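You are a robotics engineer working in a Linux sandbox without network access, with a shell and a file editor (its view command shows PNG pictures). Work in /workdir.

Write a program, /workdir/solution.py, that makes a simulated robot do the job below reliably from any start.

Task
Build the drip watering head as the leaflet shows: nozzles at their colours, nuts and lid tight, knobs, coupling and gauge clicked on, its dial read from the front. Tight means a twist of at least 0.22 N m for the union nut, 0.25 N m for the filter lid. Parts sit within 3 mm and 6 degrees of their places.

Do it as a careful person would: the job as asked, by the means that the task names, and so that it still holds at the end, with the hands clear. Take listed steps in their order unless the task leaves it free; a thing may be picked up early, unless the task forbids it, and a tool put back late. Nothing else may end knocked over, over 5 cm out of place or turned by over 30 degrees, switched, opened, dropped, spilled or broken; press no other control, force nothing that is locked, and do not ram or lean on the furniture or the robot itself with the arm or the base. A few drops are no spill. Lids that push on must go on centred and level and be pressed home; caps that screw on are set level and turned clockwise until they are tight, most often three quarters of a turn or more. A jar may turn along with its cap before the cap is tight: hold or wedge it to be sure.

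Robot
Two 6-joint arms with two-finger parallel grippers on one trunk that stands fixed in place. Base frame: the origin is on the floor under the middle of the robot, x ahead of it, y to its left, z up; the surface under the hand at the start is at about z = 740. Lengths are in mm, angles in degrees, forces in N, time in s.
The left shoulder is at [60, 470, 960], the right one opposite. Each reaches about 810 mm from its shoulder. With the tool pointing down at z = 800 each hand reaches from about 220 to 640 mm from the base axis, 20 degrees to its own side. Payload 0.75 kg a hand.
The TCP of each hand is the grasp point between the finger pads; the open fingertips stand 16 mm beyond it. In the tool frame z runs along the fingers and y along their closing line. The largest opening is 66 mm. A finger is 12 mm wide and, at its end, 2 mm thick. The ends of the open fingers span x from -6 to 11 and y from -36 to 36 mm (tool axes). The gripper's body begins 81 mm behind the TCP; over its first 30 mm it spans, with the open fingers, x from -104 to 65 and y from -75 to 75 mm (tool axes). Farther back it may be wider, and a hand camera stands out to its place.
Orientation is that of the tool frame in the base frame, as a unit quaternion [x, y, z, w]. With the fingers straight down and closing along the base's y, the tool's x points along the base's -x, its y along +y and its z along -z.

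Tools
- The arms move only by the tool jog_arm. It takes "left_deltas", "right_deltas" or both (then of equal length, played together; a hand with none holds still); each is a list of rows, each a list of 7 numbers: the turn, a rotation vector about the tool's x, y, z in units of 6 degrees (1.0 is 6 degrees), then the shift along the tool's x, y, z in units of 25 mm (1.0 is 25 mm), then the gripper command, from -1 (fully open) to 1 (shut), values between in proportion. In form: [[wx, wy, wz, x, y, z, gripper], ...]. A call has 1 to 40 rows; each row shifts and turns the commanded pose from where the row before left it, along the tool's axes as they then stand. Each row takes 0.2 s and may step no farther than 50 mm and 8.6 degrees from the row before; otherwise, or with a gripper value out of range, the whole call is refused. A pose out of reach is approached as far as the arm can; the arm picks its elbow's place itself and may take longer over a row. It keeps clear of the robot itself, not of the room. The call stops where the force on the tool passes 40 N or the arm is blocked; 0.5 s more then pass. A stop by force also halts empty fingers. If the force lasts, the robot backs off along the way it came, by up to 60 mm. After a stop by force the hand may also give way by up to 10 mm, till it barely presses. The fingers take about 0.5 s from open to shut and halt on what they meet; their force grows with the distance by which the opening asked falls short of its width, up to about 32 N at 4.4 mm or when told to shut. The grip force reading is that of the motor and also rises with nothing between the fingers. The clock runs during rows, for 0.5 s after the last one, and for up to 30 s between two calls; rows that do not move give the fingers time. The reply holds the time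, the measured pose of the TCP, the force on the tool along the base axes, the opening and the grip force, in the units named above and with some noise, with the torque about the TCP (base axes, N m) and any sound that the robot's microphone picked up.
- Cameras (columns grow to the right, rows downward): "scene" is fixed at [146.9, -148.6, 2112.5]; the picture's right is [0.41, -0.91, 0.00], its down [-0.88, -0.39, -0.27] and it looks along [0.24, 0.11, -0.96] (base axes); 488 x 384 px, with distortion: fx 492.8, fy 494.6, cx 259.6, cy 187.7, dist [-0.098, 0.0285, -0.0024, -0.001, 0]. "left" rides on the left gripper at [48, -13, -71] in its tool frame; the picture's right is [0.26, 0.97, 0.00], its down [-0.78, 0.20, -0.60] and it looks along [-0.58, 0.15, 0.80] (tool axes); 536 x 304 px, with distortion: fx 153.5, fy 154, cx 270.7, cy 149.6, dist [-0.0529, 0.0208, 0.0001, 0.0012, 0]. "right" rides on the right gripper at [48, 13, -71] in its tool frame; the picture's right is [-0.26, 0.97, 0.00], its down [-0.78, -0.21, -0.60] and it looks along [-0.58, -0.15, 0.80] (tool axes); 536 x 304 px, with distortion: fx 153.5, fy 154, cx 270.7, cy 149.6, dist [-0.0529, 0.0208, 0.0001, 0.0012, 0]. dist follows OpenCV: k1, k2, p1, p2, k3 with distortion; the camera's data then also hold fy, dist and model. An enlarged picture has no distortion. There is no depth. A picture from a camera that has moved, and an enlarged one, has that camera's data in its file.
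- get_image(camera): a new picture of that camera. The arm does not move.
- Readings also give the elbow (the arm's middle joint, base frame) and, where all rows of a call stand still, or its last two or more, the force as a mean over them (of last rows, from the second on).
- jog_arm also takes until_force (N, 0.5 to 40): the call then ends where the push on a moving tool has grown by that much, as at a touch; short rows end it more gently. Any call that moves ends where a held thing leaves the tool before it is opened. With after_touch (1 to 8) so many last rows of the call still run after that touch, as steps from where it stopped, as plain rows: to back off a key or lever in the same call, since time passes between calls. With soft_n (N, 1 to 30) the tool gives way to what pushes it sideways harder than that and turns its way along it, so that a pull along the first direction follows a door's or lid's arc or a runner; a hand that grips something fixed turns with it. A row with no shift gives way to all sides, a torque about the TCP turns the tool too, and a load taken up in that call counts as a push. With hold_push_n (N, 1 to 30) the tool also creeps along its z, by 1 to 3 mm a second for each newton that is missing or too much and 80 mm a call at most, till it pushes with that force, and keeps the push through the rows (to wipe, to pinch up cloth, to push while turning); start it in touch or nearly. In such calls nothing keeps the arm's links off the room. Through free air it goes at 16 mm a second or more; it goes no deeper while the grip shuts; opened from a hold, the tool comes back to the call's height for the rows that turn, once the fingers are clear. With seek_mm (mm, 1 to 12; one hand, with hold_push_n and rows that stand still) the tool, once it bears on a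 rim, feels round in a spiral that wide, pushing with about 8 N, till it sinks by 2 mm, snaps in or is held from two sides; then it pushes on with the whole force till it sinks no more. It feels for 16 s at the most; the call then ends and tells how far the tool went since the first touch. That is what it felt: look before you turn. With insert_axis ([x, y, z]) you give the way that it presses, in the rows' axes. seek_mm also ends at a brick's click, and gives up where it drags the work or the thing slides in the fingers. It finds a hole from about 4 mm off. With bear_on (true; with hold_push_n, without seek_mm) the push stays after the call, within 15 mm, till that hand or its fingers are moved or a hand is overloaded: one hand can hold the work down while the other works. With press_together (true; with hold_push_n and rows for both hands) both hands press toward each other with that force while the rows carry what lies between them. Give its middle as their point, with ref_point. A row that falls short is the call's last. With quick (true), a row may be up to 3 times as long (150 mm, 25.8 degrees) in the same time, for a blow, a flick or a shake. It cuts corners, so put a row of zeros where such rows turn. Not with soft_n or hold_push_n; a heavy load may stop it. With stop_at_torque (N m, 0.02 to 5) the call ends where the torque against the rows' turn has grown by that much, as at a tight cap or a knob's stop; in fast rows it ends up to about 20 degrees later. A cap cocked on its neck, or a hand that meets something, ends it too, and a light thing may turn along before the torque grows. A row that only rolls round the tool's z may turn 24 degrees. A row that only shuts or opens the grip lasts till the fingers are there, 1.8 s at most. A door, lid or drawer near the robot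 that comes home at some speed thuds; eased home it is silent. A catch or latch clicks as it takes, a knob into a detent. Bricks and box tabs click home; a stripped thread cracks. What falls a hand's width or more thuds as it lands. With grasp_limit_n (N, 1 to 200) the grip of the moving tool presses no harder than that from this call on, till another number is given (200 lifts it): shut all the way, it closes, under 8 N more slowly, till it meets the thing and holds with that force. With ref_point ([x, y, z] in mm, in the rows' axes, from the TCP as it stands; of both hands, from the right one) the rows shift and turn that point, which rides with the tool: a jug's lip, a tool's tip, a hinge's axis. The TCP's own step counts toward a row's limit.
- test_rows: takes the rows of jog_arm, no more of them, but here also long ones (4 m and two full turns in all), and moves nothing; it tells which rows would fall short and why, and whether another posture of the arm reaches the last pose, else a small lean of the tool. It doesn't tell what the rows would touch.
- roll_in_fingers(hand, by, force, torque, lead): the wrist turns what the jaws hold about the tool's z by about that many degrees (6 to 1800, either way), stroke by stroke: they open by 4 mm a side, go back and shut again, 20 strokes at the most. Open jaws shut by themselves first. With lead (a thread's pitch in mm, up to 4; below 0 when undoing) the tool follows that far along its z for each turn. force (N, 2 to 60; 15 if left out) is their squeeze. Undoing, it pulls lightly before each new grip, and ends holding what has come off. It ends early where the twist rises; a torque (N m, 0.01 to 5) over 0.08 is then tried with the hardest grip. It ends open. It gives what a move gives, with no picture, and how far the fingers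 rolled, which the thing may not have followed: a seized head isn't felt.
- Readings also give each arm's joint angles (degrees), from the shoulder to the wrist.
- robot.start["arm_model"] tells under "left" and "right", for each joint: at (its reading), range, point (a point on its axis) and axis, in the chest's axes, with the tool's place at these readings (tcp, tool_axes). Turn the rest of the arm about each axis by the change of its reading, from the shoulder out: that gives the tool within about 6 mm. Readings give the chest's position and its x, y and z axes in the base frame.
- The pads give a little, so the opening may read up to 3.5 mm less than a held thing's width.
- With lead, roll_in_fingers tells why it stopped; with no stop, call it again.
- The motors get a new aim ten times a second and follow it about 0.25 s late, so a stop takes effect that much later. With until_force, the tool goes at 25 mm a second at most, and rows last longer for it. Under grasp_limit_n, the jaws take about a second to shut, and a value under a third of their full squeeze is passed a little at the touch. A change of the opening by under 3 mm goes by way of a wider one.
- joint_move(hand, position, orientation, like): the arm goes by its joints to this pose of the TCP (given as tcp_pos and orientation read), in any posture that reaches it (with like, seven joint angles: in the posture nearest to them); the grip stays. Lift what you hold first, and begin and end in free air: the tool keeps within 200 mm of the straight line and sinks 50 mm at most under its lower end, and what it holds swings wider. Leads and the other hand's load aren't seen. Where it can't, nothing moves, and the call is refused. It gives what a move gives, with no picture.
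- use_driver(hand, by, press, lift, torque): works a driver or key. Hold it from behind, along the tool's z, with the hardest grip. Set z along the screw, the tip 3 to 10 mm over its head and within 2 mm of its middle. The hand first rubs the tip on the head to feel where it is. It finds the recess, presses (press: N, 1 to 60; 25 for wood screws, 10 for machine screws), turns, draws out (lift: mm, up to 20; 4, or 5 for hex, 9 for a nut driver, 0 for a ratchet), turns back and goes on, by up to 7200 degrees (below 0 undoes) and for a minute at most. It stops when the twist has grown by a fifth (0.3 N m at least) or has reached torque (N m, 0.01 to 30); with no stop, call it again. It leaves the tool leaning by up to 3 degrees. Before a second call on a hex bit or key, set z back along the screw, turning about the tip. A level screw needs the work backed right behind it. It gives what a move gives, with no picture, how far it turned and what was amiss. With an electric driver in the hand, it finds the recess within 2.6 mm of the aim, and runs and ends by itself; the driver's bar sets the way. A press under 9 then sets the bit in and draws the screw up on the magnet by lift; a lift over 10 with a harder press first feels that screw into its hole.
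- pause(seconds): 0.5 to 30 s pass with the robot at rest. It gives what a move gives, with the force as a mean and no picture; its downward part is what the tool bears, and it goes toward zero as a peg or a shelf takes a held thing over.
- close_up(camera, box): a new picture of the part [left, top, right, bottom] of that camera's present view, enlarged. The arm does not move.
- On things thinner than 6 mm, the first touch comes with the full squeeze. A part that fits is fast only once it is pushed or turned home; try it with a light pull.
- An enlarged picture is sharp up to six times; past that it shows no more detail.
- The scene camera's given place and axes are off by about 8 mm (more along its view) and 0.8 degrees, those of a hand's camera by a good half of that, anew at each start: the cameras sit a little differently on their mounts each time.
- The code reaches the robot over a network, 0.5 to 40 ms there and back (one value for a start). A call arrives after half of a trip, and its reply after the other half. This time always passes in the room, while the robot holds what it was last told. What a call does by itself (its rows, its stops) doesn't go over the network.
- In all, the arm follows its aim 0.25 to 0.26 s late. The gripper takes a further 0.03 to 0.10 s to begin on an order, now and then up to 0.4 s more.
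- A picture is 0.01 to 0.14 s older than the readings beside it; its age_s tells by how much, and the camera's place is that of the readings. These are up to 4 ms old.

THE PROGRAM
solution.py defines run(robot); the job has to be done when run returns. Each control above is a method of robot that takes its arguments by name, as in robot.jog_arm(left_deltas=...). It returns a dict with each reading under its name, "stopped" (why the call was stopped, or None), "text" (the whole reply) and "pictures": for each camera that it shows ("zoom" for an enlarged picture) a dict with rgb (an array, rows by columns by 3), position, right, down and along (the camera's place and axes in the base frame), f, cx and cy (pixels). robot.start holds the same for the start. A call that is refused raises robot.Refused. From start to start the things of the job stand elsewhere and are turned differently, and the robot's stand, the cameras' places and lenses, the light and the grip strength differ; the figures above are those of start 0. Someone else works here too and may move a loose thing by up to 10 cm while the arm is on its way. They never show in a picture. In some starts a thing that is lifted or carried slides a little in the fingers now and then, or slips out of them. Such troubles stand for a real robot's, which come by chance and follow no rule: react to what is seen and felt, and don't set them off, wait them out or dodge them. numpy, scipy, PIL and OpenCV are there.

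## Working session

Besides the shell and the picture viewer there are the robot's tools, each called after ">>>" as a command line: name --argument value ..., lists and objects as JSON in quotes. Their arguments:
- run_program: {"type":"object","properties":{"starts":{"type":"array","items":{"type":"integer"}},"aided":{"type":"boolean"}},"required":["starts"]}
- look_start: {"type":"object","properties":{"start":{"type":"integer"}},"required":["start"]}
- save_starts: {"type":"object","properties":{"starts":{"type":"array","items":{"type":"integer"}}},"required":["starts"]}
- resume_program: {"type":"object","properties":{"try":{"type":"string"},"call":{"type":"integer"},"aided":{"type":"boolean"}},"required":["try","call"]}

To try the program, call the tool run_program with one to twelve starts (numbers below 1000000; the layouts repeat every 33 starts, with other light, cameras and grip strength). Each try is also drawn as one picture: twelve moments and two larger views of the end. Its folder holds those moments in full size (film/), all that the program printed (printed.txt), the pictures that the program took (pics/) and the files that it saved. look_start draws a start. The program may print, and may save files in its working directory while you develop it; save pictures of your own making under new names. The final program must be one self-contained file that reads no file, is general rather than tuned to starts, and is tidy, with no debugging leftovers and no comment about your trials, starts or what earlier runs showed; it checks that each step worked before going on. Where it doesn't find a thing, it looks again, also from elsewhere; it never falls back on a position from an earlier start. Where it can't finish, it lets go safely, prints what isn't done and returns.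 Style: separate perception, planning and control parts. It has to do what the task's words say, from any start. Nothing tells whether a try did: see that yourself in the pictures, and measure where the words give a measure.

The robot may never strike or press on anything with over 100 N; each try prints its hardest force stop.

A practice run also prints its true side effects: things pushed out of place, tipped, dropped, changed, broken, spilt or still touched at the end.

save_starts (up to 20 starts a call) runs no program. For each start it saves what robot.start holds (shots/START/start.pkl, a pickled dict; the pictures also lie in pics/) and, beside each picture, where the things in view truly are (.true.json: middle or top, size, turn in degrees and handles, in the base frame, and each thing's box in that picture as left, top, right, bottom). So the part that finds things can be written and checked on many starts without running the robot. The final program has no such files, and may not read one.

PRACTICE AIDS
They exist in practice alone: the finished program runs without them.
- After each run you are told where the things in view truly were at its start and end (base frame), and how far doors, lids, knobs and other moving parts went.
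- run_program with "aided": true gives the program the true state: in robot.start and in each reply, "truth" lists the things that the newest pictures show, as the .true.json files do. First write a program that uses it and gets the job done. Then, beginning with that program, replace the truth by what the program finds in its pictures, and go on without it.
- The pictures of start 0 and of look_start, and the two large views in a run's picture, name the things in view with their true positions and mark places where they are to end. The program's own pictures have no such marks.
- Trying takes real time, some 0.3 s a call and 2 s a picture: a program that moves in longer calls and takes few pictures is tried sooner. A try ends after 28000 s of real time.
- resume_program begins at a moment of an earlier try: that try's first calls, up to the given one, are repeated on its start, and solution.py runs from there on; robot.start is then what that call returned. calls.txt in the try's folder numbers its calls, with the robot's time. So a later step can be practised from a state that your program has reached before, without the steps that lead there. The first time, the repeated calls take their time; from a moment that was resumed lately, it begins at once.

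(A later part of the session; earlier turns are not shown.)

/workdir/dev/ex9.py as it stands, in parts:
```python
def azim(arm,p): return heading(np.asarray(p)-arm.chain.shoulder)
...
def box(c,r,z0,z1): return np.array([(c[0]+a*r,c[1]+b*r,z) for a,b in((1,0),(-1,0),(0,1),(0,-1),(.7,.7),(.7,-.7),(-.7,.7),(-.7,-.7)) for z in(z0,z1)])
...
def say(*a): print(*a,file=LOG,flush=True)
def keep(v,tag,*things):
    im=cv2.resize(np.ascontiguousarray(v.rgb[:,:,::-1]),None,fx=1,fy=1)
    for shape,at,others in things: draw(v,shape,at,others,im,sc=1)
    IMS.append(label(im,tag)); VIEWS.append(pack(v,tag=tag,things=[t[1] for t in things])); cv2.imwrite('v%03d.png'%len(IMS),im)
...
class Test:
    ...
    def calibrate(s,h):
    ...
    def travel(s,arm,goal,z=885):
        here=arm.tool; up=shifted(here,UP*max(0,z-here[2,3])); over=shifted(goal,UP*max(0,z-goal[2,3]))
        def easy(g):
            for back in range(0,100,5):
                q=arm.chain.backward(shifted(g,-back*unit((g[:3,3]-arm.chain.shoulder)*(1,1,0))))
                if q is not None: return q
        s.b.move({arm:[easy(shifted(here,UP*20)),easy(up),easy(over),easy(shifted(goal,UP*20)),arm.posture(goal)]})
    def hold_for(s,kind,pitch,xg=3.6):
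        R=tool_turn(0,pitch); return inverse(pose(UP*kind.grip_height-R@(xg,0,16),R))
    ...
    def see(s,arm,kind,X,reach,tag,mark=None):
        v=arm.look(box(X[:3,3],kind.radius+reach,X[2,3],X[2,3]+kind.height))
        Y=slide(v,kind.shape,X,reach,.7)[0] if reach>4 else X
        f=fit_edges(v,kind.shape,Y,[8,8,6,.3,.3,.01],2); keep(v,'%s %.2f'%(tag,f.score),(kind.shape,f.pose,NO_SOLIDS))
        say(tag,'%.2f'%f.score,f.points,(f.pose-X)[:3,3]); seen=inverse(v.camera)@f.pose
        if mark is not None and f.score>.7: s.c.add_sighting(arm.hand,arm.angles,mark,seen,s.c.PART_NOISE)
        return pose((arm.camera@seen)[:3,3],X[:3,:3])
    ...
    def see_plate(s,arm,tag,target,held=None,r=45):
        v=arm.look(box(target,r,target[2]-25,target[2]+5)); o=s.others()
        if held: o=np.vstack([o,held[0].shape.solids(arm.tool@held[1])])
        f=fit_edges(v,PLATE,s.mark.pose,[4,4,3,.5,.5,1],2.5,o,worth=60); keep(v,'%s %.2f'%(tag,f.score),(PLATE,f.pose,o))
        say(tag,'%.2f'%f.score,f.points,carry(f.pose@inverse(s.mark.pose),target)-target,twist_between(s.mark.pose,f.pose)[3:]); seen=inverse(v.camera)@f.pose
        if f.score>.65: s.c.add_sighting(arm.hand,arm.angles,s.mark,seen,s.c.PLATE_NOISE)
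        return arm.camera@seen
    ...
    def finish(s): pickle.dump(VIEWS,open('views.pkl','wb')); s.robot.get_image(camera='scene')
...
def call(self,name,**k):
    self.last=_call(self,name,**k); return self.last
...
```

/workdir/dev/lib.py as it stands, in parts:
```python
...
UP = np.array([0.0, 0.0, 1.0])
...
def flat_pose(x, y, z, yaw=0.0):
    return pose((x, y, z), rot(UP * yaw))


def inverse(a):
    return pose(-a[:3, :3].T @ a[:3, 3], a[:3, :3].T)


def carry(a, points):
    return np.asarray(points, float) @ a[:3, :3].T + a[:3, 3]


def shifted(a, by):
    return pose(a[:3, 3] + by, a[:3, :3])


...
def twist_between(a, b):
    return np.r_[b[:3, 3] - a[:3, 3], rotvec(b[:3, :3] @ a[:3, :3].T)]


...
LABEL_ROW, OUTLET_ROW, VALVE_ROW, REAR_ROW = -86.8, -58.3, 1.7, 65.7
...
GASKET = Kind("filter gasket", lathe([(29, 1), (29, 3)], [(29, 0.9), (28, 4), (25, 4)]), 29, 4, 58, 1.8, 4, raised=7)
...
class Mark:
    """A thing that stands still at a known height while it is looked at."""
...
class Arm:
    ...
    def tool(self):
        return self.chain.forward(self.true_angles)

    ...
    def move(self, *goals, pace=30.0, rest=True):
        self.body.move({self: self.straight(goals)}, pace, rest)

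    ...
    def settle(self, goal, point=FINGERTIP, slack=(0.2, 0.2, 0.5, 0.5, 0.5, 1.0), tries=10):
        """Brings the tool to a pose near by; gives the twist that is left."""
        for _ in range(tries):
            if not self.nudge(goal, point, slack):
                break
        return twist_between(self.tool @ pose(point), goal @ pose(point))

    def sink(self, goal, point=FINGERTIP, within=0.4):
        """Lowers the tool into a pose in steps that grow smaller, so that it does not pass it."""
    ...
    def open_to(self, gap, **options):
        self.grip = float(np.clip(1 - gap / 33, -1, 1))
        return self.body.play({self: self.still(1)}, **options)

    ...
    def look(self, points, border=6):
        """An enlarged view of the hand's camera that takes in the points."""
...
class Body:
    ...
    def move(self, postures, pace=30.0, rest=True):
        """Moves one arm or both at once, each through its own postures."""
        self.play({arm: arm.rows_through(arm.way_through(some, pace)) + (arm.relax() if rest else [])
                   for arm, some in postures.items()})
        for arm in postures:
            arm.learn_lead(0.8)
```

```bash
cd /workdir; cat src/60_control.py; cat dev/ex9.py
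```

```text
# ======================================================================================
# Control
# ======================================================================================

class Arm:
    """Moves one hand to true poses, allowing for the give and the friction of its joints."""

    SCATTER = np.array([0.08, 0.15, 0.15, 0.12, 0.12, 0.15])    # degrees by which a small step may miss
    REVERSAL = np.array([0.4, 4.0, 1.5, 0.4, 0.4, 0.4])         # how much worse it is where it turns back
    STIFFNESS = np.array([0.75, 4.6, 4.0, 0.18, 0.65, 0.18])    # N m per degree

    def __init__(self, body, hand):
        self.body, self.hand, self.chain = body, hand, body.calibration.arms[hand]
        self.grip = -1.0
        self.read(body.robot.start)
        self.forget_command()

    def read(self, reply):
        """Takes the readings; the pose is told more finely than the joint angles, so both are used."""
        angles = np.array(reply[self.hand + "_joint angles"])[Kinematics.JOINTS]
        tool, jacobian = self.chain.jacobian(angles)
        noise = np.array([0.1] * 3 + [0.06] * 3)
        jacobian, miss = jacobian / noise[:, None], twist_between(tool, read_pose(reply, self.hand)) / noise
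        self.angles = angles + np.linalg.solve(jacobian.T @ jacobian + np.eye(6) / 0.04 ** 2, jacobian.T @ miss)
        self.gap = reply[self.hand + "_finger_gap"]
        self.squeeze = reply[self.hand + "_grasp_force"]
        self.force = np.array(reply[self.hand + "_wrist_force"])
        self.torque = np.array(reply[self.hand + "_torque"])

    def forget_command(self):
        self.command, self.lead, self.way = self.angles.copy(), np.zeros(6), np.zeros(6)

    @property
    def true_angles(self):
        return self.angles + self.body.calibration.joint_errors(self.hand, self.angles)

    @property
    def tool(self):
        return self.chain.forward(self.true_angles)

    @property
    def camera(self):
        return self.tool @ self.body.calibration.mount(self.hand)

    def trail(self, angles, way):
        """How far the joints stay behind their command when they have last moved that way."""
        load = self.chain.weight_torques(angles)[1]
        friction = np.array([0.13, 0.17 + 0.08 * load, 0.28, 0.11, 0.18, 0.1])
        return way * friction + (0, 0.55 - 0.13 * load, 0, 0, 0, 0)

    def rows_to(self, command):
        """One row, or as many as it takes, to a command for the joints."""
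        step = inverse(self.chain.forward(self.command)) @ self.chain.forward(command)
        turn = rotvec(step[:3, :3])
        if length(turn) > 8.4 or length(step[:3, 3]) > 49:
            return self.rows_to((self.command + command) / 2) + self.rows_to(command)
        self.command = command
        return [[*(turn / 6), *(step[:3, 3] / 25), self.grip]]

    def still(self, count):
        return [[0.0] * 6 + [self.grip]] * count

    def rows_through(self, postures):
        """Rows that take the joints through true angles."""
        rows, last = [], self.angles
        for true in postures:
            angles = true - self.body.calibration.joint_errors(self.hand, true)
            self.way = np.where(abs(angles - last) > 0.01, np.sign(angles - last), self.way)
            rows += self.rows_to(angles + self.lead + self.trail(angles, self.way))
            last = angles
        return rows

    def posture(self, goal):
        angles = self.chain.backward(goal)
        if angles is None:
            raise Trouble(f"the {self.hand} hand cannot reach {goal[:3, 3].round()}")
        return angles

    def way_through(self, corners, pace):
        """Postures through the given ones, about `pace` mm apart, with a soft start and end."""
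        corners = np.array([self.true_angles, *corners])
        tools = [self.chain.forward(angles) for angles in corners]
        steps = [max(length(twist_between(a, b)[:3]) / pace, 1e-6) for a, b in zip(tools, tools[1:])]
        marks = np.r_[0, np.cumsum(np.maximum(steps, np.abs(np.diff(corners, axis=0)).max(1) / 7))]
        count = int(marks[-1]) + 1 + 2 * (marks[-1] > 0.3)
        speeds = np.minimum(np.minimum(np.arange(count) + 1.5, count - np.arange(count) - 0.3), 3)
        if speeds.max() * marks[-1] > 1.15 * speeds.sum():
            speeds = np.insert(speeds, count // 2, speeds.max())
        stops = np.cumsum(speeds) / speeds.sum() * marks[-1]
        return np.column_stack([np.interp(stops, marks, joint) for joint in corners.T])

    def straight(self, goals):
        """Postures on straight lines through the goals."""
        corners, postures = [self.tool, *goals], []
        for a, b in zip(corners, corners[1:]):
            twist = twist_between(a, b)
            count = int(max(length(twist[:3]) / 15, length(twist[3:]) / 5)) + 1
            postures += [self.posture(moved(a, twist * k / count)) for k in range(1, count + 1)]
        return postures

    def relax(self):
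        """Rows that take the strain off the shoulder and the elbow, which would otherwise creep on."""
        way = self.way * (1, 0, 0, 1, 1, 1)
        command = self.command + self.trail(self.angles, way) - self.trail(self.angles, self.way)
        self.way = way
        return self.still(1) + self.rows_to(command)

    def learn_lead(self, share):
        """Beyond its trail, a joint that has just moved shows the lead that it needs."""
        self.lead += share * (self.command - self.angles - self.trail(self.angles, self.way) - self.lead)

    def move(self, *goals, pace=30.0, rest=True):
        self.body.move({self: self.straight(goals)}, pace, rest)

    def nudge(self, goal, point, slack):
        """One small step of those joints that help to bring a point of the tool to its place in the goal.

        `slack` is the twist by which it may miss. Returns False where no step is worth making.
        """
        tool, jacobian = self.chain.jacobian(self.true_angles, point)
        jacobian = jacobian / np.array(slack)[:, None]
        miss = twist_between(tool @ pose(point), goal @ pose(point)) / slack
        risk = ((jacobian * self.SCATTER) ** 2).sum(0)
        best, step = miss @ miss - 1, None
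        for use in itertools.product((0, 1), repeat=6):
            part = jacobian * use
            trial = np.linalg.solve(part.T @ part + np.eye(6) * 1e-3, part.T @ miss)
            cost = length(miss - part @ trial) ** 2 + risk @ (use * np.where(trial * self.way > 0, 0.3, self.REVERSAL))
            if cost < best:
                best, step = cost, trial
        if step is None:
            return False
        way = np.where(step != 0, np.sign(step), self.way)
        command = self.command + step + self.trail(self.angles, way) - self.trail(self.angles, self.way)
        self.way = way
        rows = self.rows_to(command - 0.4 * step) + self.rows_to(command)
        self.body.play({self: rows + (self.relax() if step[1:3].any() else [])})
        self.learn_lead(0.4)
        return True

    def settle(self, goal, point=FINGERTIP, slack=(0.2, 0.2, 0.5, 0.5, 0.5, 1.0), tries=10):
        """Brings the tool to a pose near by; gives the twist that is left."""
        for _ in range(tries):
            if not self.nudge(goal, point, slack):
                break
        return twist_between(self.tool @ pose(point), goal @ pose(point))

    def sink(self, goal, point=FINGERTIP, within=0.4):
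        """Lowers the tool into a pose in steps that grow smaller, so that it does not pass it."""
        for _ in range(8):
            above = carry(self.tool, point)[2] - carry(goal, point)[2]
            if above < within:
                break
            self.move(shifted(goal, UP * (min(0.3 * above, 2) if above > 1.5 else 0)), pace=5, rest=False)
        return twist_between(self.tool @ pose(point), goal @ pose(point))

    def give_for(self, force, point):
        """By how much the joints must be commanded on to push with a force at a point of the tool."""
        _, jacobian = self.chain.jacobian(self.true_angles, point)
        return np.degrees(jacobian[:3]).T @ force / 1000 / self.STIFFNESS

    def open_to(self, gap, **options):
        self.grip = float(np.clip(1 - gap / 33, -1, 1))
        return self.body.play({self: self.still(1)}, **options)

    def picture(self, box):
        box = [int(round(side)) for side in box]
        return self.body.robot.close_up(camera=self.hand, box=box)["pictures"]["zoom"]

    def look(self, points, border=6):
        """An enlarged view of the hand's camera that takes in the points."""
        camera, lens = self.camera, self.body.robot.start["pictures"][self.hand]
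        local = carry(inverse(camera), points)
        flat = (local[:, :2] / np.maximum(local[:, 2:], 1)).clip(-2, 2)
        r2, (k1, k2) = (flat ** 2).sum(1, keepdims=True).clip(max=4), lens["dist"][:2]
        pixels = flat * (1 + k1 * r2 + k2 * r2 ** 2) * lens["f"] + (lens["cx"], lens["cy"])
        size = np.array(lens["rgb"].shape[1::-1])
        low, high = (pixels.min(0) - border).clip(0, size), (pixels.max(0) + border).clip(0, size)
        half = size / 2 * np.clip(((high - low) / size).max(), 1 / 6, 1)
        middle = ((low + high) / 2).clip(half, size - half)
        return View(self.picture([*(middle - half), *(middle + half)]), camera, self.tool, self.gap)


class Body:
    """The robot: both arms and what is known of them."""

    def __init__(self, robot):
        self.robot, self.calibration = robot, Calibration(robot.start)
        self.arms = {hand: Arm(self, hand) for hand in HANDS}

    def call(self, name, **arguments):
        try:
            reply = getattr(self.robot, name)(**arguments)
        except self.robot.Refused as refusal:
            for arm in self.arms.values():
                arm.forget_command()
            raise Trouble(f"{name} was refused: {refusal}") from refusal
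        for arm in self.arms.values():
            arm.read(reply)
        return reply

    def play(self, rows, **options):
        """Plays rows for one arm or both; a stop is a trouble."""
        count = max(map(len, rows.values()))
        rows = {arm: some + arm.still(count - len(some)) for arm, some in rows.items()}
        for first in range(0, count, 40):
            deltas = {arm.hand + "_deltas": np.array(some[first:first + 40]).tolist() for arm, some in rows.items()}
            reply = self.call("jog_arm", **deltas, **options)
            if reply["stopped"]:
                for arm in rows:
                    arm.forget_command()
                raise Trouble(reply["stopped"])
        return reply

    def move(self, postures, pace=30.0, rest=True):
        """Moves one arm or both at once, each through its own postures."""
        self.play({arm: arm.rows_through(arm.way_through(some, pace)) + (arm.relax() if rest else [])
                   for arm, some in postures.items()})
        for arm in postures:
            arm.learn_lead(0.8)
def azim(arm,p): return heading(np.asarray(p)-arm.chain.shoulder)
def viewpoint(arm,target,distance,pitch,yaw=None,off=10):
    R=tool_turn(azim(arm,target) if yaw is None else yaw,pitch); m=arm.body.calibration.mount(arm.hand)[:3,3]
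    sight=unit(np.r_[-np.tan(np.radians(off))*unit(m[:2]),1]); return pose(np.asarray(target)-R@(m+distance*sight),R)
def box(c,r,z0,z1): return np.array([(c[0]+a*r,c[1]+b*r,z) for a,b in((1,0),(-1,0),(0,1),(0,-1),(.7,.7),(.7,-.7),(-.7,.7),(-.7,-.7)) for z in(z0,z1)])
def park(arm):
    s=np.sign(arm.chain.shoulder[1]); return pose((300,s*400,980),tool_turn(-s*15))
LOG=open('log.txt','w'); VIEWS=[]; IMS=[]
def say(*a): print(*a,file=LOG,flush=True)
def keep(v,tag,*things):
    im=cv2.resize(np.ascontiguousarray(v.rgb[:,:,::-1]),None,fx=1,fy=1)
    for shape,at,others in things: draw(v,shape,at,others,im,sc=1)
    IMS.append(label(im,tag)); VIEWS.append(pack(v,tag=tag,things=[t[1] for t in things])); cv2.imwrite('v%03d.png'%len(IMS),im)
def sounds(r): return [l for l in r['text'].split('\n') if not l.startswith(('left_','right_','chest','time_s','left joints','right joints'))]
class Test:
    def __init__(s,robot):
        s.b=Body(robot); s.c=s.b.calibration; s.placed=[]; s.robot=robot
        s.b.move({a:[a.posture(park(a))] for a in s.b.arms.values()})
        s.truth=robot.get_image(camera='scene')['truth']+robot.start['truth']
        t=s.tr('manifold plate')[0]; s.mark=Mark(*t['centre'][:2],740,t['yaw'])
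    def tr(s,n): return [t for t in s.truth if t['name']==n]
    def others(s): return np.vstack([NO_SOLIDS]+[k.shape.solids(s.mark.pose@X) for k,X in s.placed])
    def calibrate(s,h):
        c=s.c; arm=s.b.arms[h]
        c.mounts[h],q=find_mount(arm.picture([170,80,370,200]),c.mounts[h],arm.gap)
        for i,(d,pitch,dy) in enumerate(((380,25,0),(300,20,-30),(280,30,25),(260,12,0))):
            p=s.mark.pose[:3,3]+(0,0,30)
            for more in (0,10,20):
                q=arm.chain.backward(viewpoint(arm,p,d,pitch+more,azim(arm,p)+dy,14+more))
                if q is not None: break
            if q is None: continue
            s.b.move({arm:[q]}); v=arm.look(box(p,130,755,800)); X=s.mark.pose
            if i<2: X=max((slide(v,PLATE,moved(X,np.r_[0,0,0,0,0,a]),50,2.5) for a in(-9,-6,-3,0,3,6,9)),key=lambda x:x[1])[0]
            f=fit_edges(v,PLATE,X,[30,30,20,5,5,8],7,worth=60); say(h,'%.2f'%f.score)
            if f.score>.72: c.add_sighting(h,arm.angles,s.mark,inverse(v.camera)@f.pose,c.PLATE_NOISE)
    def travel(s,arm,goal,z=885):
        here=arm.tool; up=shifted(here,UP*max(0,z-here[2,3])); over=shifted(goal,UP*max(0,z-goal[2,3]))
        def easy(g):
            for back in range(0,100,5):
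                q=arm.chain.backward(shifted(g,-back*unit((g[:3,3]-arm.chain.shoulder)*(1,1,0))))
                if q is not None: return q
        s.b.move({arm:[easy(shifted(here,UP*20)),easy(up),easy(over),easy(shifted(goal,UP*20)),arm.posture(goal)]})
    def hold_for(s,kind,pitch,xg=3.6):
        R=tool_turn(0,pitch); return inverse(pose(UP*kind.grip_height-R@(xg,0,16),R))
    def least_pitch(s,arm,kind,points):
        for pitch in range(0,46,2):
            H=inverse(s.hold_for(kind,pitch))
            if all(arm.chain.span(flat_pose(*p,azim(arm,p))@H)<584 for p in points): return pitch
    def see(s,arm,kind,X,reach,tag,mark=None):
        v=arm.look(box(X[:3,3],kind.radius+reach,X[2,3],X[2,3]+kind.height))
        Y=slide(v,kind.shape,X,reach,.7)[0] if reach>4 else X
        f=fit_edges(v,kind.shape,Y,[8,8,6,.3,.3,.01],2); keep(v,'%s %.2f'%(tag,f.score),(kind.shape,f.pose,NO_SOLIDS))
        say(tag,'%.2f'%f.score,f.points,(f.pose-X)[:3,3]); seen=inverse(v.camera)@f.pose
        if mark is not None and f.score>.7: s.c.add_sighting(arm.hand,arm.angles,mark,seen,s.c.PART_NOISE)
        return pose((arm.camera@seen)[:3,3],X[:3,:3])
    def see_held(s,arm,kind,hold,tag,v=None):
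        X=arm.tool@hold; v=v or arm.look(box(X[:3,3],kind.radius+4,X[2,3],X[2,3]+kind.height))
        f=fit_edges(v,kind.shape,X,[3,3,3,4,4,.01],2,worth=30); new=inverse(v.tool)@f.pose
        keep(v,'%s %.2f'%(tag,f.score),(kind.shape,f.pose,NO_SOLIDS)); say(tag,'%.2f'%f.score,f.points,'change(tool)',twist_between(hold,new),'gap',arm.gap,arm.squeeze); return new
    def pick(s,arm,kind,p,pitch,xg=3.6):
        X=flat_pose(*p,azim(arm,p)); hold=s.hold_for(kind,pitch,xg); H=inverse(hold); clear=kind.height-kind.grip_height; mark=Mark(*p)
        say('=== pick',kind.name,p,'pitch',pitch); arm.grip=1-min(66,kind.grip_width+20)/33
        s.travel(arm,shifted(X@H,UP*(clear+40))); X=s.see(arm,kind,X,22,kind.name+' far',mark)
        arm.move(shifted(X@H,UP*(clear+8)),pace=15); X=s.see(arm,kind,X,4,'near',mark)
        say('settle',arm.settle(shifted(X@H,UP*(clear+7)),slack=(.6,.6,2,1,1,2),tries=4))
        say('sink',arm.sink(X@H)); X=s.see(arm,kind,X,3,'at'); say('true miss',twist_between(arm.tool,X@H))
        hold=inverse(arm.tool)@X; hold[1,3]=0
        r=arm.open_to(0,grasp_limit_n=kind.squeeze); say('closed',arm.gap,arm.squeeze,sounds(r),twist_between(arm.tool,X@H)); r=s.b.call('pause',seconds=.5); say(arm.gap,arm.squeeze)
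        arm.move(shifted(arm.tool,UP*25),pace=6); return s.see_held(arm,kind,hold,'held')
    def see_plate(s,arm,tag,target,held=None,r=45):
        v=arm.look(box(target,r,target[2]-25,target[2]+5)); o=s.others()
        if held: o=np.vstack([o,held[0].shape.solids(arm.tool@held[1])])
        f=fit_edges(v,PLATE,s.mark.pose,[4,4,3,.5,.5,1],2.5,o,worth=60); keep(v,'%s %.2f'%(tag,f.score),(PLATE,f.pose,o))
        say(tag,'%.2f'%f.score,f.points,carry(f.pose@inverse(s.mark.pose),target)-target,twist_between(s.mark.pose,f.pose)[3:]); seen=inverse(v.camera)@f.pose
        if f.score>.65: s.c.add_sighting(arm.hand,arm.angles,s.mark,seen,s.c.PLATE_NOISE)
        return arm.camera@seen
    def over(s,arm,kind,hold,rim,yaw=None):
        """held part to 2 mm over the rim (plate frame point)"""
        p=carry(s.mark.pose,rim); yaw=azim(arm,p)+(yaw or 0)
        at=lambda P,h:flat_pose(*(carry(P,rim)+UP*h),yaw)@inverse(hold)
        s.travel(arm,at(s.mark.pose,25),z=max(885,at(s.mark.pose,25)[2,3]+35)); P=s.see_plate(arm,'plate far',p,(kind,hold),70); hold=s.see_held(arm,kind,hold,'held2')
        arm.move(at(P,5),pace=10); P=s.see_plate(arm,'plate near',p,(kind,hold))
        say('settle',arm.settle(at(P,4),hold[:3,3],slack=(.4,.4,1.5,1,1,2),tries=6))
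        return hold,flat_pose(*carry(P,rim),yaw)
    def state(s,arm,hold,R,tag,r=None):
        X=arm.tool@hold; say(tag,'part-rim',(X-R)[:3,3],'tilt %.1f'%angle_between(X[:3,2],UP),'F',arm.force,'gap %.1f %.0f'%(arm.gap,arm.squeeze),sounds(r) if r else '')
    def lower(s,arm,hold,R,depths):
        for d in depths:
            arm.body.play({arm:arm.rows_through(arm.way_through([arm.posture(shifted(R,-UP*d)@inverse(hold))],3))}); s.state(arm,hold,R,'cmd -%.1f'%d,s.b.last)
            if (arm.tool@hold)[2,3]-(R[2,3]-d)>3: return False
        return True
    def press(s,arm,hold,R,forces):
        c0=arm.command.copy(); g=arm.give_for(-UP,hold[:3,3])
        for F in forces:
            a=arm.command.copy(); r=s.b.play({arm:sum([arm.rows_to(a+(c0+g*F-a)*k/3) for k in(1,2,3)],[])}); s.state(arm,hold,R,'press %d'%F,r)
    def screw(s,arm,hold,R,tag):
        e=np.eye(6)[5]*np.sign(arm.chain.chain(arm.angles)[2][5]@arm.tool[:3,2]); q0=arm.angles@e; g0=arm.command@e-q0
        def note(t,r): X=arm.tool@hold; say(t,'q %.1f c-q %.2f Tz %.2f'%(arm.angles@e-q0,(arm.command-arm.angles)@e-g0,arm.torque[2]),(X-R)[:3,3],arm.force,'gap %.1f %.0f'%(arm.gap,arm.squeeze),sounds(r))
        def turn(step,n,**k):
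            rows=sum([arm.rows_to(arm.command+e*step) for i in range(n)],[]); r=s.b.call('jog_arm',**{arm.hand+'_deltas':rows},**k)
            if r['stopped']: say(r['stopped']); arm.forget_command()
            return r
        tight=False
        for stroke in range(3):
            while arm.angles@e<145 and not tight:
                r=turn(5,4); note('turn',r); tight=(arm.command-arm.angles)@e-g0>.7
            if tight: break
            arm.open_to(66); turn(-8,37); q0-=296; r=arm.open_to(0); note('regrip',r)
        s.see_plate(arm,'tight',R[:3,3]-UP*30)
        for k in range(6): note('more',turn(1.5,1))
        r=arm.open_to(0,grasp_limit_n=200); note('hard',r)
        for k in range(12): note('more',turn(1.5+k//3,1))
        note('ease',turn(-((arm.command-arm.angles)@e-g0)/2,2))
    def leave(s,arm,kind,hold,R,by=12):
        X=arm.tool@hold; r=arm.open_to(min(66,kind.grip_width+by)); say('open',sounds(r)); arm.move(shifted(arm.tool,UP*(kind.height-kind.grip_height+25)),pace=10)
        return s.check(arm,kind,X)
    def check(s,arm,kind,X):
        P=s.see_plate(arm,'after',X[:3,3]+UP*10,(kind,inverse(arm.tool)@X),50); v=unpack(VIEWS[-1]); P0=VIEWS[-1]['things'][0]
        f=fit_edges(v,kind.shape,X,[3,3,6,5,5,.01],3,worth=30); L=inverse(P0)@f.pose; keep(v,'placed %.2f'%f.score,(kind.shape,f.pose,NO_SOLIDS))
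        say('PLACED',kind.name,'%.2f'%f.score,L[:3,3],'tilt %.1f'%angle_between(L[:3,2],UP)); return L
    def finish(s): pickle.dump(VIEWS,open('views.pkl','wb')); s.robot.get_image(camera='scene')
_call=Body.call
def call(self,name,**k):
    self.last=_call(self,name,**k); return self.last
Body.call=call
```

```bash
cd /workdir; cat dev/ex10r.py; echo ------; cat dev/ex11r.py; echo ------; cat dev/ex12r.py; echo -----; cat dev/dbg.py; cat dev/sh.py; cat build.sh; ls runs shots | head -120 | tr '\n' ' '
```

```text
def truth_of(T,name,p):
    t=T.robot.get_image(camera=T.hand)['truth']; t=[x for x in t if x['name']==name]
    if not t: return None
    t=min(t,key=lambda x:length(np.array(x['centre'][:2])-p[:2])); return t['centre'],t['yaw'],t['tilt']
def screw2(T,arm,hold,R,kind,deeper,push):
    e=np.eye(6)[5]*np.sign(arm.chain.chain(arm.angles)[2][5]@arm.tool[:3,2]); g0=(arm.command-arm.angles)@e
    def note(t,r): X=arm.tool@hold; say(t,'q %.1f c-q %.2f Tz %.2f'%(arm.angles@e,(arm.command-arm.angles)@e-g0,arm.torque[2]),(X-R)[:3,3],arm.force,'gap %.1f %.0f'%(arm.gap,arm.squeeze),sounds(r),truth_of(T,kind.name,R[:3,3]))
    def turn(step,n,**k):
        rows=sum([arm.rows_to(arm.command+e*step) for i in range(n)],[]); r=T.b.call('jog_arm',**{arm.hand+'_deltas':rows},**k)
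        if r['stopped']: say(r['stopped']); arm.forget_command()
        return r
    X=arm.tool@hold; X=pose((*R[:2,3],X[2,3]),R[:3,:3])
    if deeper:
        arm.open_to(kind.grip_width+12); hold=shifted(hold,(0,0,-deeper)); hold[:2,3]=0
        say('settle',arm.settle(X@inverse(hold),hold[:3,3],slack=(.3,.3,1,.5,.5,2))); note('deeper',arm.open_to(0,grasp_limit_n=200))
    if push: T.press(arm,hold,R,(push,))
    for stroke in range(3):
        hard=0
        while arm.angles@e<140 and hard<4:
            r=turn(5,4) if not hard else turn(2,3); note('turn',r); hard+=(arm.command-arm.angles)@e-g0>1.0
        if hard>=4: break
        arm.open_to(kind.grip_width+12); turn(-8,35); say('settle',arm.settle(pose(X[:3,3],(arm.tool@hold)[:3,:3])@inverse(hold),hold[:3,3],slack=(.3,.3,1,.5,.5,2))); r=arm.open_to(0,grasp_limit_n=200); note('regrip',r)
    for k in range(4): note('more',turn(6,4))
    note('ease',turn(-((arm.command-arm.angles)@e-g0)/2,2))
    return hold
def soft_lower(T,arm,hold,R,depths):
    for d in depths:
        arm.body.play({arm:arm.rows_through(arm.way_through([arm.posture(shifted(R,-UP*d)@inverse(hold))],3))}); T.state(arm,hold,R,'cmd -%.1f'%d,T.b.last)
        if (arm.tool@hold)[2,3]-(R[2,3]-d)>2: return False
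    return True
def shot(T,arm,p,tag,r=45):
    v=arm.look(box(p,r,p[2]-10,p[2]+10)); keep(v,tag)
def run(robot):
    T=Test(robot); n=int(os.getcwd().split('start')[-1]); var=n//33
    try:
        if n%33==11:
            T.hand='left'; arm=T.b.arms['left']; T.calibrate('left'); near=lambda n,p:np.array(min(T.tr(n),key=lambda t:length(np.array(t['centre'][:2])-p))['centre'][:2])
            col=min((-78,78),key=lambda x:length(carry(T.mark.pose,(x,0,0))-arm.chain.shoulder)); NUT.grip_height=3
            for kind,nm,p,rim,depths in((SEAL,'rubber seal',(440,310),(col,OUTLET_ROW,56.4),(-1,1)),(NOZZLE,'red nozzle',(505,380),(col,OUTLET_ROW,56.4),(-1,3,5)),
                                  (NUT,'union nut',(575,450),(col,OUTLET_ROW,97.5),(-1,20,38,40,41.5,43,44.5,46))):
                p=np.r_[near(nm,p),BOARD+kind.raised]; pitch=T.least_pitch(arm,kind,[p,p+UP*50,carry(T.mark.pose,rim)])
                hold=T.pick(arm,kind,p,pitch,1.5 if kind is NUT else 3.6); hold,R=T.over(arm,kind,hold,rim,140 if kind in(NUT,LID) else 0); soft_lower(T,arm,hold,R,depths)
                if kind is NUT: hold=screw2(T,arm,hold,R,kind,(0,10,10)[var],(0,0,5)[var])
                T.placed.append((kind,T.leave(arm,kind,hold,R)))
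        elif var==0:
            T.hand='right'; arm=T.b.arms['right']; T.calibrate('right'); kind=GASKET; p=np.r_[T.tr('filter gasket')[0]['centre'][:2],755]
            v=viewpoint(arm,p,110,40,azim(arm,p),25); T.travel(arm,v); shot(T,arm,p,'side',40)
            for gh,sq in((2.8,2),(2.8,8),(1.0,15),(2.8,30)):
                kind.grip_height,kind.squeeze=gh,sq
                try:
                    hold=T.pick(arm,kind,p,0); say(truth_of(T,kind.name,p)); arm.move(shifted(arm.tool,-UP*24),pace=6)
                except Trouble as t: say(t,arm.gap,arm.squeeze)
                shot(T,arm,p,'after lift %s %s'%(gh,sq)); say(arm.gap,arm.squeeze); arm.open_to(66); t=truth_of(T,kind.name,p); say(t); p=np.r_[t[0][:2],755]; arm.move(shifted(arm.tool,UP*25))
        else:
            T.hand='right'; arm=T.b.arms['right']; T.calibrate('right'); lid=np.array(T.tr('filter lid')[0]['centre'][:2])
            jobs=((LID,lid,(0,REAR_ROW,78.4),(-1,1,3,5,7,9,11,13,15,17)),(COUPLING,lid+(0,-95),(-78,REAR_ROW,63.6),(-1,2,5,8,11,14,16,18,20)),(GAUGE,lid+(88,-45),(78,REAR_ROW,57.6),(-1,2,4,6,8,10,12,14)))
            for kind,p,rim,depths in jobs[:1] if var==1 else jobs[1:]:
                p=np.r_[p,BOARD+kind.raised]; pitch=T.least_pitch(arm,kind,[p,p+UP*50,carry(T.mark.pose,rim)+UP*25])
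                hold=T.pick(arm,kind,p,pitch,1.5 if kind is LID else 3.6); hold,R=T.over(arm,kind,hold,rim,140 if kind in(NUT,LID) else 0); soft_lower(T,arm,hold,R,depths)
                if kind in(COUPLING,GAUGE): T.press(arm,hold,R,(3,6,9,12,15,18))
                if kind is LID: hold=screw2(T,arm,hold,R,kind,0,0)
                T.placed.append((kind,T.leave(arm,kind,hold,R)))
    finally: T.finish()
------
exec(open('/workdir/dev/ex10r.py').read().split('def screw2')[0])
exec('def soft_lower'+open('/workdir/dev/ex10r.py').read().split('def soft_lower')[1].split('def run')[0])
def screw3(T,arm,hold,R,kind,deeper,fast,mode):
    e=np.eye(6)[5]*np.sign(arm.chain.chain(arm.angles)[2][5]@arm.tool[:3,2])
    def turn(step,n,**k):
        arm.command=arm.command+e*step*n; r=T.b.call('jog_arm',**{arm.hand+'_deltas':[[0,0,step/6,0,0,0,arm.grip]]*n},**k)
        if r['stopped']: arm.forget_command()
        return r
    def note(t,r): say(t,'q %.1f lag %.2f Tz %.2f gap %.1f'%(arm.angles@e,(arm.command-arm.angles)@e-g0,arm.torque[2],arm.gap),sounds(r),truth_of(T,kind.name,R[:3,3]))
    X=arm.tool@hold; X=pose((*R[:2,3],X[2,3]),R[:3,:3]); hold=shifted(hold,(0,0,-deeper)); hold[:2,3]=0; hard=0
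    for stroke in range(9):
        arm.open_to(kind.grip_width+12); n=int((arm.angles@e+150)/20)+1; turn(-(arm.angles@e+150)/n,n)
        arm.settle(pose(X[:3,3]-UP*min(stroke*1.6,8),(arm.tool@hold)[:3,:3])@inverse(hold),hold[:3,3],slack=(.4,.4,2,.7,.7,5),tries=4); r=arm.open_to(0,grasp_limit_n=200); g0=(arm.command-arm.angles)@e
        if stroke<fast: note('fast',turn(20,15)); continue
        while arm.angles@e<145:
            if mode and not hard:
                r=turn(8,max(1,int((152-arm.angles@e)/8)),stop_at_torque=.15); note('guard',r); hard=int(bool(r['stopped']) and mode>1); 
                if r['stopped']: g0=0
                if r['stopped'] and mode==1: note('then',turn(1.5,2)); hard=int((arm.command-arm.angles)@e>1.8)
                continue
            r=turn(5,2) if not hard else turn(2,1+hard//8); lag=(arm.command-arm.angles)@e-g0
            if lag>1.25 or hard: note('turn',r); hard=hard+1 if lag>1.25 else 0
            if hard>16: break
        note('end',r)
        if hard>16: break
    note('ease',turn(-((arm.command-arm.angles)@e-g0)/2,2))
    return hold
def descend(T,arm,hold,R,seat):
    F=0; z=2
    for k in range(22):
        was=(arm.tool@hold)[2,3]-R[2,3]; q=arm.posture(shifted(R,UP*max(was-(2.5 if not F else .5),-seat-2))@inverse(hold))
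        rows=arm.rows_through([q]); c=arm.command.copy(); arm.command=last if k else prev(arm,rows); r=T.b.play({arm:arm.rows_to((arm.command+c+arm.give_for(-UP*F,hold[:3,3]))/2)+arm.rows_to(c+arm.give_for(-UP*F,hold[:3,3]))}); last=arm.command.copy()
        T.state(arm,hold,R,'F %d'%F,r); now=(arm.tool@hold)[2,3]-R[2,3]
        if any('snap' in s for s in sounds(r)): break
        if was-now<1.0: F+=3
        elif was-now>2.5: F=max(0,F-3)
        if F>27: break
def run(robot):
    global prev
    T=Test(robot); n=int(os.getcwd().split('start')[-1]); var=n//33
    try:
        if n%33==11:
            T.hand='left'; arm=T.b.arms['left']; T.calibrate('left'); near=lambda n,p:np.array(min(T.tr(n),key=lambda t:length(np.array(t['centre'][:2])-p))['centre'][:2])
            col=min((-78,78),key=lambda x:length(carry(T.mark.pose,(x,0,0))-arm.chain.shoulder)); NUT.grip_height=3
            for kind,nm,p,rim,depths in((SEAL,'rubber seal',(440,310),(col,OUTLET_ROW,56.4),(-1,1)),(NOZZLE,'red nozzle',(505,380),(col,OUTLET_ROW,56.4),(-1,3,5)),
                                  (NUT,'union nut',(575,450),(col,OUTLET_ROW,97.5),(-1,20,38,40,41.5,43,44.5,46))):
                p=np.r_[near(nm,p),BOARD+kind.raised]; pitch=T.least_pitch(arm,kind,[p,p+UP*50,carry(T.mark.pose,rim)])
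                hold=T.pick(arm,kind,p,pitch,3.6); hold,R=T.over(arm,kind,hold,rim,0); soft_lower(T,arm,hold,R,depths)
                if kind is NUT: hold=screw3(T,arm,hold,R,kind,8,3,var//2)
                T.placed.append((kind,T.leave(arm,kind,hold,R)))
        elif var==0 or var==3:
            T.hand='right'; arm=T.b.arms['right']; T.calibrate('right'); kind=GASKET; p=np.r_[T.tr('filter gasket')[0]['centre'][:2],755]
            T.travel(arm,pose(p+(-70,-40,45),tool_turn(azim(arm,p),15))); shot(T,arm,p,'side',40)
            for gh,sq in((3.0,2),(3.0,5),(2.0,15),(3.0,30))[::1 if var==0 else -1]:
                kind.grip_height,kind.squeeze=gh,sq
                try:
                    hold=T.pick(arm,kind,p,0); say(truth_of(T,kind.name,p)); arm.move(shifted(arm.tool,-UP*24),pace=6)
                except Trouble as t: say(t,arm.gap,arm.squeeze)
                shot(T,arm,p,'after lift %s %s'%(gh,sq)); say(arm.gap,arm.squeeze); arm.open_to(66); t=truth_of(T,kind.name,p); say(t); p=np.r_[t[0][:2],755]; arm.move(shifted(arm.tool,UP*25))
        else:
            T.hand='right'; arm=T.b.arms['right']; T.calibrate('right'); lid=np.array(T.tr('filter lid')[0]['centre'][:2])
            jobs=((LID,lid,(0,REAR_ROW,78.4),(-1,1,3,5,7,9,11,13,15,17)),(COUPLING,lid+(0,-95),(-78,REAR_ROW,63.6),18),(GAUGE,lid+(88,-45),(78,REAR_ROW,57.6),12))
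            for kind,p,rim,depths in jobs[:1] if var==1 else jobs[1:]:
                p=np.r_[p,BOARD+kind.raised]; pitch=T.least_pitch(arm,kind,[p,p+UP*50,carry(T.mark.pose,rim)+UP*25])
                hold=T.pick(arm,kind,p,pitch,3.6); hold,R=T.over(arm,kind,hold,rim,0)
                if kind is LID: soft_lower(T,arm,hold,R,depths); hold=screw3(T,arm,hold,R,kind,0,3,0)
                else:
                    c0=arm.command.copy(); prev=lambda a,r:c0; descend(T,arm,hold,R,depths); T.see_held(arm,kind,hold,'slip')
                T.placed.append((kind,T.leave(arm,kind,hold,R)))
    finally: T.finish()
------
exec(open('/workdir/dev/ex10r.py').read().split('def screw2')[0])
exec('def soft_lower'+open('/workdir/dev/ex10r.py').read().split('def soft_lower')[1].split('def run')[0])
def run(robot):
    T=Test(robot); n=int(os.getcwd().split('start')[-1]); var=n//33
    def tr():
        t=[x for x in robot.get_image(camera='right')['truth'] if x['name']=='filter gasket']; return t and (t[0]['centre'],t[0]['size'],t[0]['tilt'],t[0]['foot_top_z'])
    try:
        T.hand='right'; arm=T.b.arms['right']; T.calibrate('right'); kind=GASKET; p=np.r_[T.tr('filter gasket')[0]['centre'][:2],755]
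        old=arm.open_to
        def snap(t): X=carry(arm.tool,(3.6,0,12)); shot(T,arm,X,'%s %.1f'%(t,arm.gap),36); say(t,'gap',arm.gap,arm.squeeze,'z %.1f'%(arm.tool[2,3]-16-755),tr())
        def opened(g,**k):
            if g: return old(g,**k)
            r=old(ask,grasp_limit_n=200); T.b.call('pause',seconds=.5); snap('gripped')
            for i in range(3): arm.move(shifted(arm.tool,UP*4),pace=3,rest=False); snap('lift')
            return r
        arm.open_to=opened; kind.grip_height=-4.5
        for ask in (57.6,57.1,56.5,55.5,54)if var==0 else(0,52,56):
            say('ASK',ask)
            try:
                hold=T.pick(arm,kind,p,0); t=tr()
                if t and t[0][2]>770:
                    hold,R=T.over(arm,kind,hold,(0,REAR_ROW,78.4),0); soft_lower(T,arm,hold,R,(-1,1,3,6,9,11)); T.see_held(arm,kind,hold,'slip'); T.leave(arm,kind,hold,R); say(tr()); break
            except Trouble as t: say(t,arm.gap,arm.squeeze); snap('lost')
            arm.open_to(66); t=tr(); say(t); p=np.r_[t[0][:2],755]; arm.move(shifted(arm.tool,UP*25))
    finally: T.finish()
-----


# ---------------- development helpers
import pickle, time, os
np.set_printoptions(precision=2, suppress=True, linewidth=200)
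def draw(view, shape, at, others=NO_SOLIDS, im=None, col=(0,255,0), sc=1.5):
    if im is None: im=cv2.resize(np.ascontiguousarray(view.rgb[:,:,::-1]),None,fx=sc,fy=sc,interpolation=cv2.INTER_CUBIC)
    for p in view.outline(shape,at,others,3)[1]: cv2.circle(im,tuple(np.round(((p+.5)*sc-.5)*16).astype(int)),9,col,-1,cv2.LINE_AA,4)
    return im
def sheet(ims,cols,name):
    h=max(i.shape[0] for i in ims);w=max(i.shape[1] for i in ims)
    ims=[cv2.copyMakeBorder(i,0,h-i.shape[0],0,w-i.shape[1],0) for i in ims]
    while len(ims)%cols: ims.append(ims[0]*0)
    cv2.imwrite(name,np.vstack([np.hstack(ims[i:i+cols]) for i in range(0,len(ims),cols)]))
def label(im,text):
    cv2.putText(im,text,(3,14),0,.5,(0,0,0),3); cv2.putText(im,text,(3,14),0,.5,(0,255,255),1); return im
def pack(v,**k):
    return dict(png=cv2.imencode('.png',v.rgb)[1],f=v.focal,cx=v.centre[0],cy=v.centre[1],camera=v.camera,tool=v.tool,gap=v.gap,**k)
def unpack(d): return View(dict(d,rgb=cv2.imdecode(d['png'],1)),d['camera'],d['tool'],d['gap'])
import sys,cv2,glob; sys.path.insert(0,'dev')
from L import *
ims=[]
for a in sys.argv[2:]:
    if ':' in a:
        d,r=a.split(':')
        for part in r.split(','):
            lo,hi=(part.split('-')*2)[:2]; ims+=[cv2.imread('runs/%s/v%03d.png'%(d,i)) for i in range(int(lo),int(hi)+1)]
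    else: ims.append(cv2.imread(a))
sheet([i for i in ims if i is not None],int(sys.argv[1]),'dev/t.png')
#!/bin/bash
cd /workdir; cat src/*.py > dev/lib.py; cat dev/lib.py "$@" > solution.py; python3 -m py_compile solution.py && wc -l solution.py
runs: 002_start1 004_start7 005_start0 006_start0 006_start11 006_start16 006_start25 007_start11 007_start29 007_start44 008_start11 008_start29 009_start0 010_start3 011_start3 012_start16 012_start3 012_start8 013_start3 013_start8 014_start3 015_start3 016_start16 016_start3 017_start3 018_start11 018_start25 019_start11 019_start25 020_start11 020_start25 020_start44 020_start58 020_start77 020_start91 021_start11 021_start25 021_start58 021_start77 021_start91 022_start25 023_start25 023_start44 024_start25 024_start58  shots: 0 1 10 11 12 13 14 15 16 17 18 19 2 20 21 22 23 24 25 26 27 28 29 3 30 31 32 33 34 35 36 37 38 39 4 5 6 7 8 9 
```

View /workdir/start0/pics/000_scene.png

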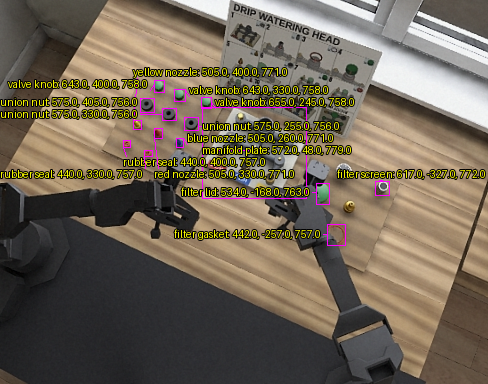

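```bash
cd /workdir; cat > dev/ex13r.py <<'EOF'
def run(robot):
    T=Test(robot); n=int(os.getcwd().split('start')[-1]); var=n//33
    def tr():
        t=[x for x in robot.get_image(camera='right')['truth'] if x['name']=='filter gasket']; return t and (t[0]['centre'],t[0]['size'],t[0]['tilt'],t[0]['foot_top_z'])
    try:
        T.hand='right'; arm=T.b.arms['right']; T.calibrate('right'); kind=GASKET; p=np.r_[T.tr('filter gasket')[0]['centre'][:2],755]
        def snap(t): X=carry(arm.tool,(3.6,0,12)); v=arm.look(box(X,36,X[2]-10,X[2]+5)); keep(v,'%s %.1f'%(t,arm.gap)); say(t,'gap',arm.gap,arm.squeeze,'z %.1f'%(arm.tool[2,3]-16-755),tr())
        ask,limit,kind.grip_height={0:(0,200,-3),1:(50,200,-3),2:(0,12,-3),3:(0,200,0),4:(52,200,-4.5),5:(48,200,-1)}[var%6]
        X=flat_pose(*p,azim(arm,p)); hold=T.hold_for(kind,0); H=inverse(hold); clear=kind.height-kind.grip_height; mark=Mark(*p); arm.grip=-1
        T.travel(arm,shifted(X@H,UP*(clear+40))); X=T.see(arm,kind,X,22,kind.name+' far',mark)
        arm.move(shifted(X@H,UP*(clear+8)),pace=15); X=T.see(arm,kind,X,4,'near',mark)
        arm.settle(shifted(X@H,UP*(clear+4)),slack=(.6,.6,2,1,1,2),tries=4); arm.sink(X@H); X=T.see(arm,kind,X,3,'at'); say('true miss',twist_between(arm.tool,X@H))
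        hold=inverse(arm.tool)@X; hold[1,3]=0
        arm.open_to(ask,grasp_limit_n=limit); T.b.call('pause',seconds=.5); snap('gripped')
        try: arm.move(shifted(arm.tool,UP*20),pace=6)
        except Trouble as t: say(t)
        snap('lifted'); T.b.call('pause',seconds=3); snap('waited')
        if tr()[0][2]<765: return
        rim=(0,REAR_ROW,78.4); q=carry(T.mark.pose,rim); yaw=azim(arm,q); at=lambda P,h:flat_pose(*(carry(P,rim)+UP*h),yaw)@inverse(hold)
        try:
            arm.move(shifted(arm.tool,UP*100)); snap('up'); T.travel(arm,at(T.mark.pose,25)); snap('over')
        except Trouble as t: say(t); snap('lost'); return
        P=T.see_plate(arm,'plate far',q,None,70); arm.move(at(P,8),pace=10); P=T.see_plate(arm,'plate near',q); say(q)
        say(arm.settle(at(P,4),hold[:3,3],slack=(.3,.3,1.5,1,1,2),tries=6)); say(arm.sink(at(P,0),hold[:3,3])); snap('rim')
        for g in(50,53.5,57):
            if g>arm.gap+3: arm.open_to(g); snap('open')
        for d in(3,8):
            try: arm.move(at(P,-d),pace=3,rest=False)
            except Trouble as t: say(t)
            snap('down')
        arm.open_to(66); snap('free'); arm.move(shifted(arm.tool,UP*30)); snap('end')
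    finally: T.finish()
EOF
./build.sh dev/dbg.py dev/ex9.py dev/ex13r.py
```

```text
992 solution.py
```

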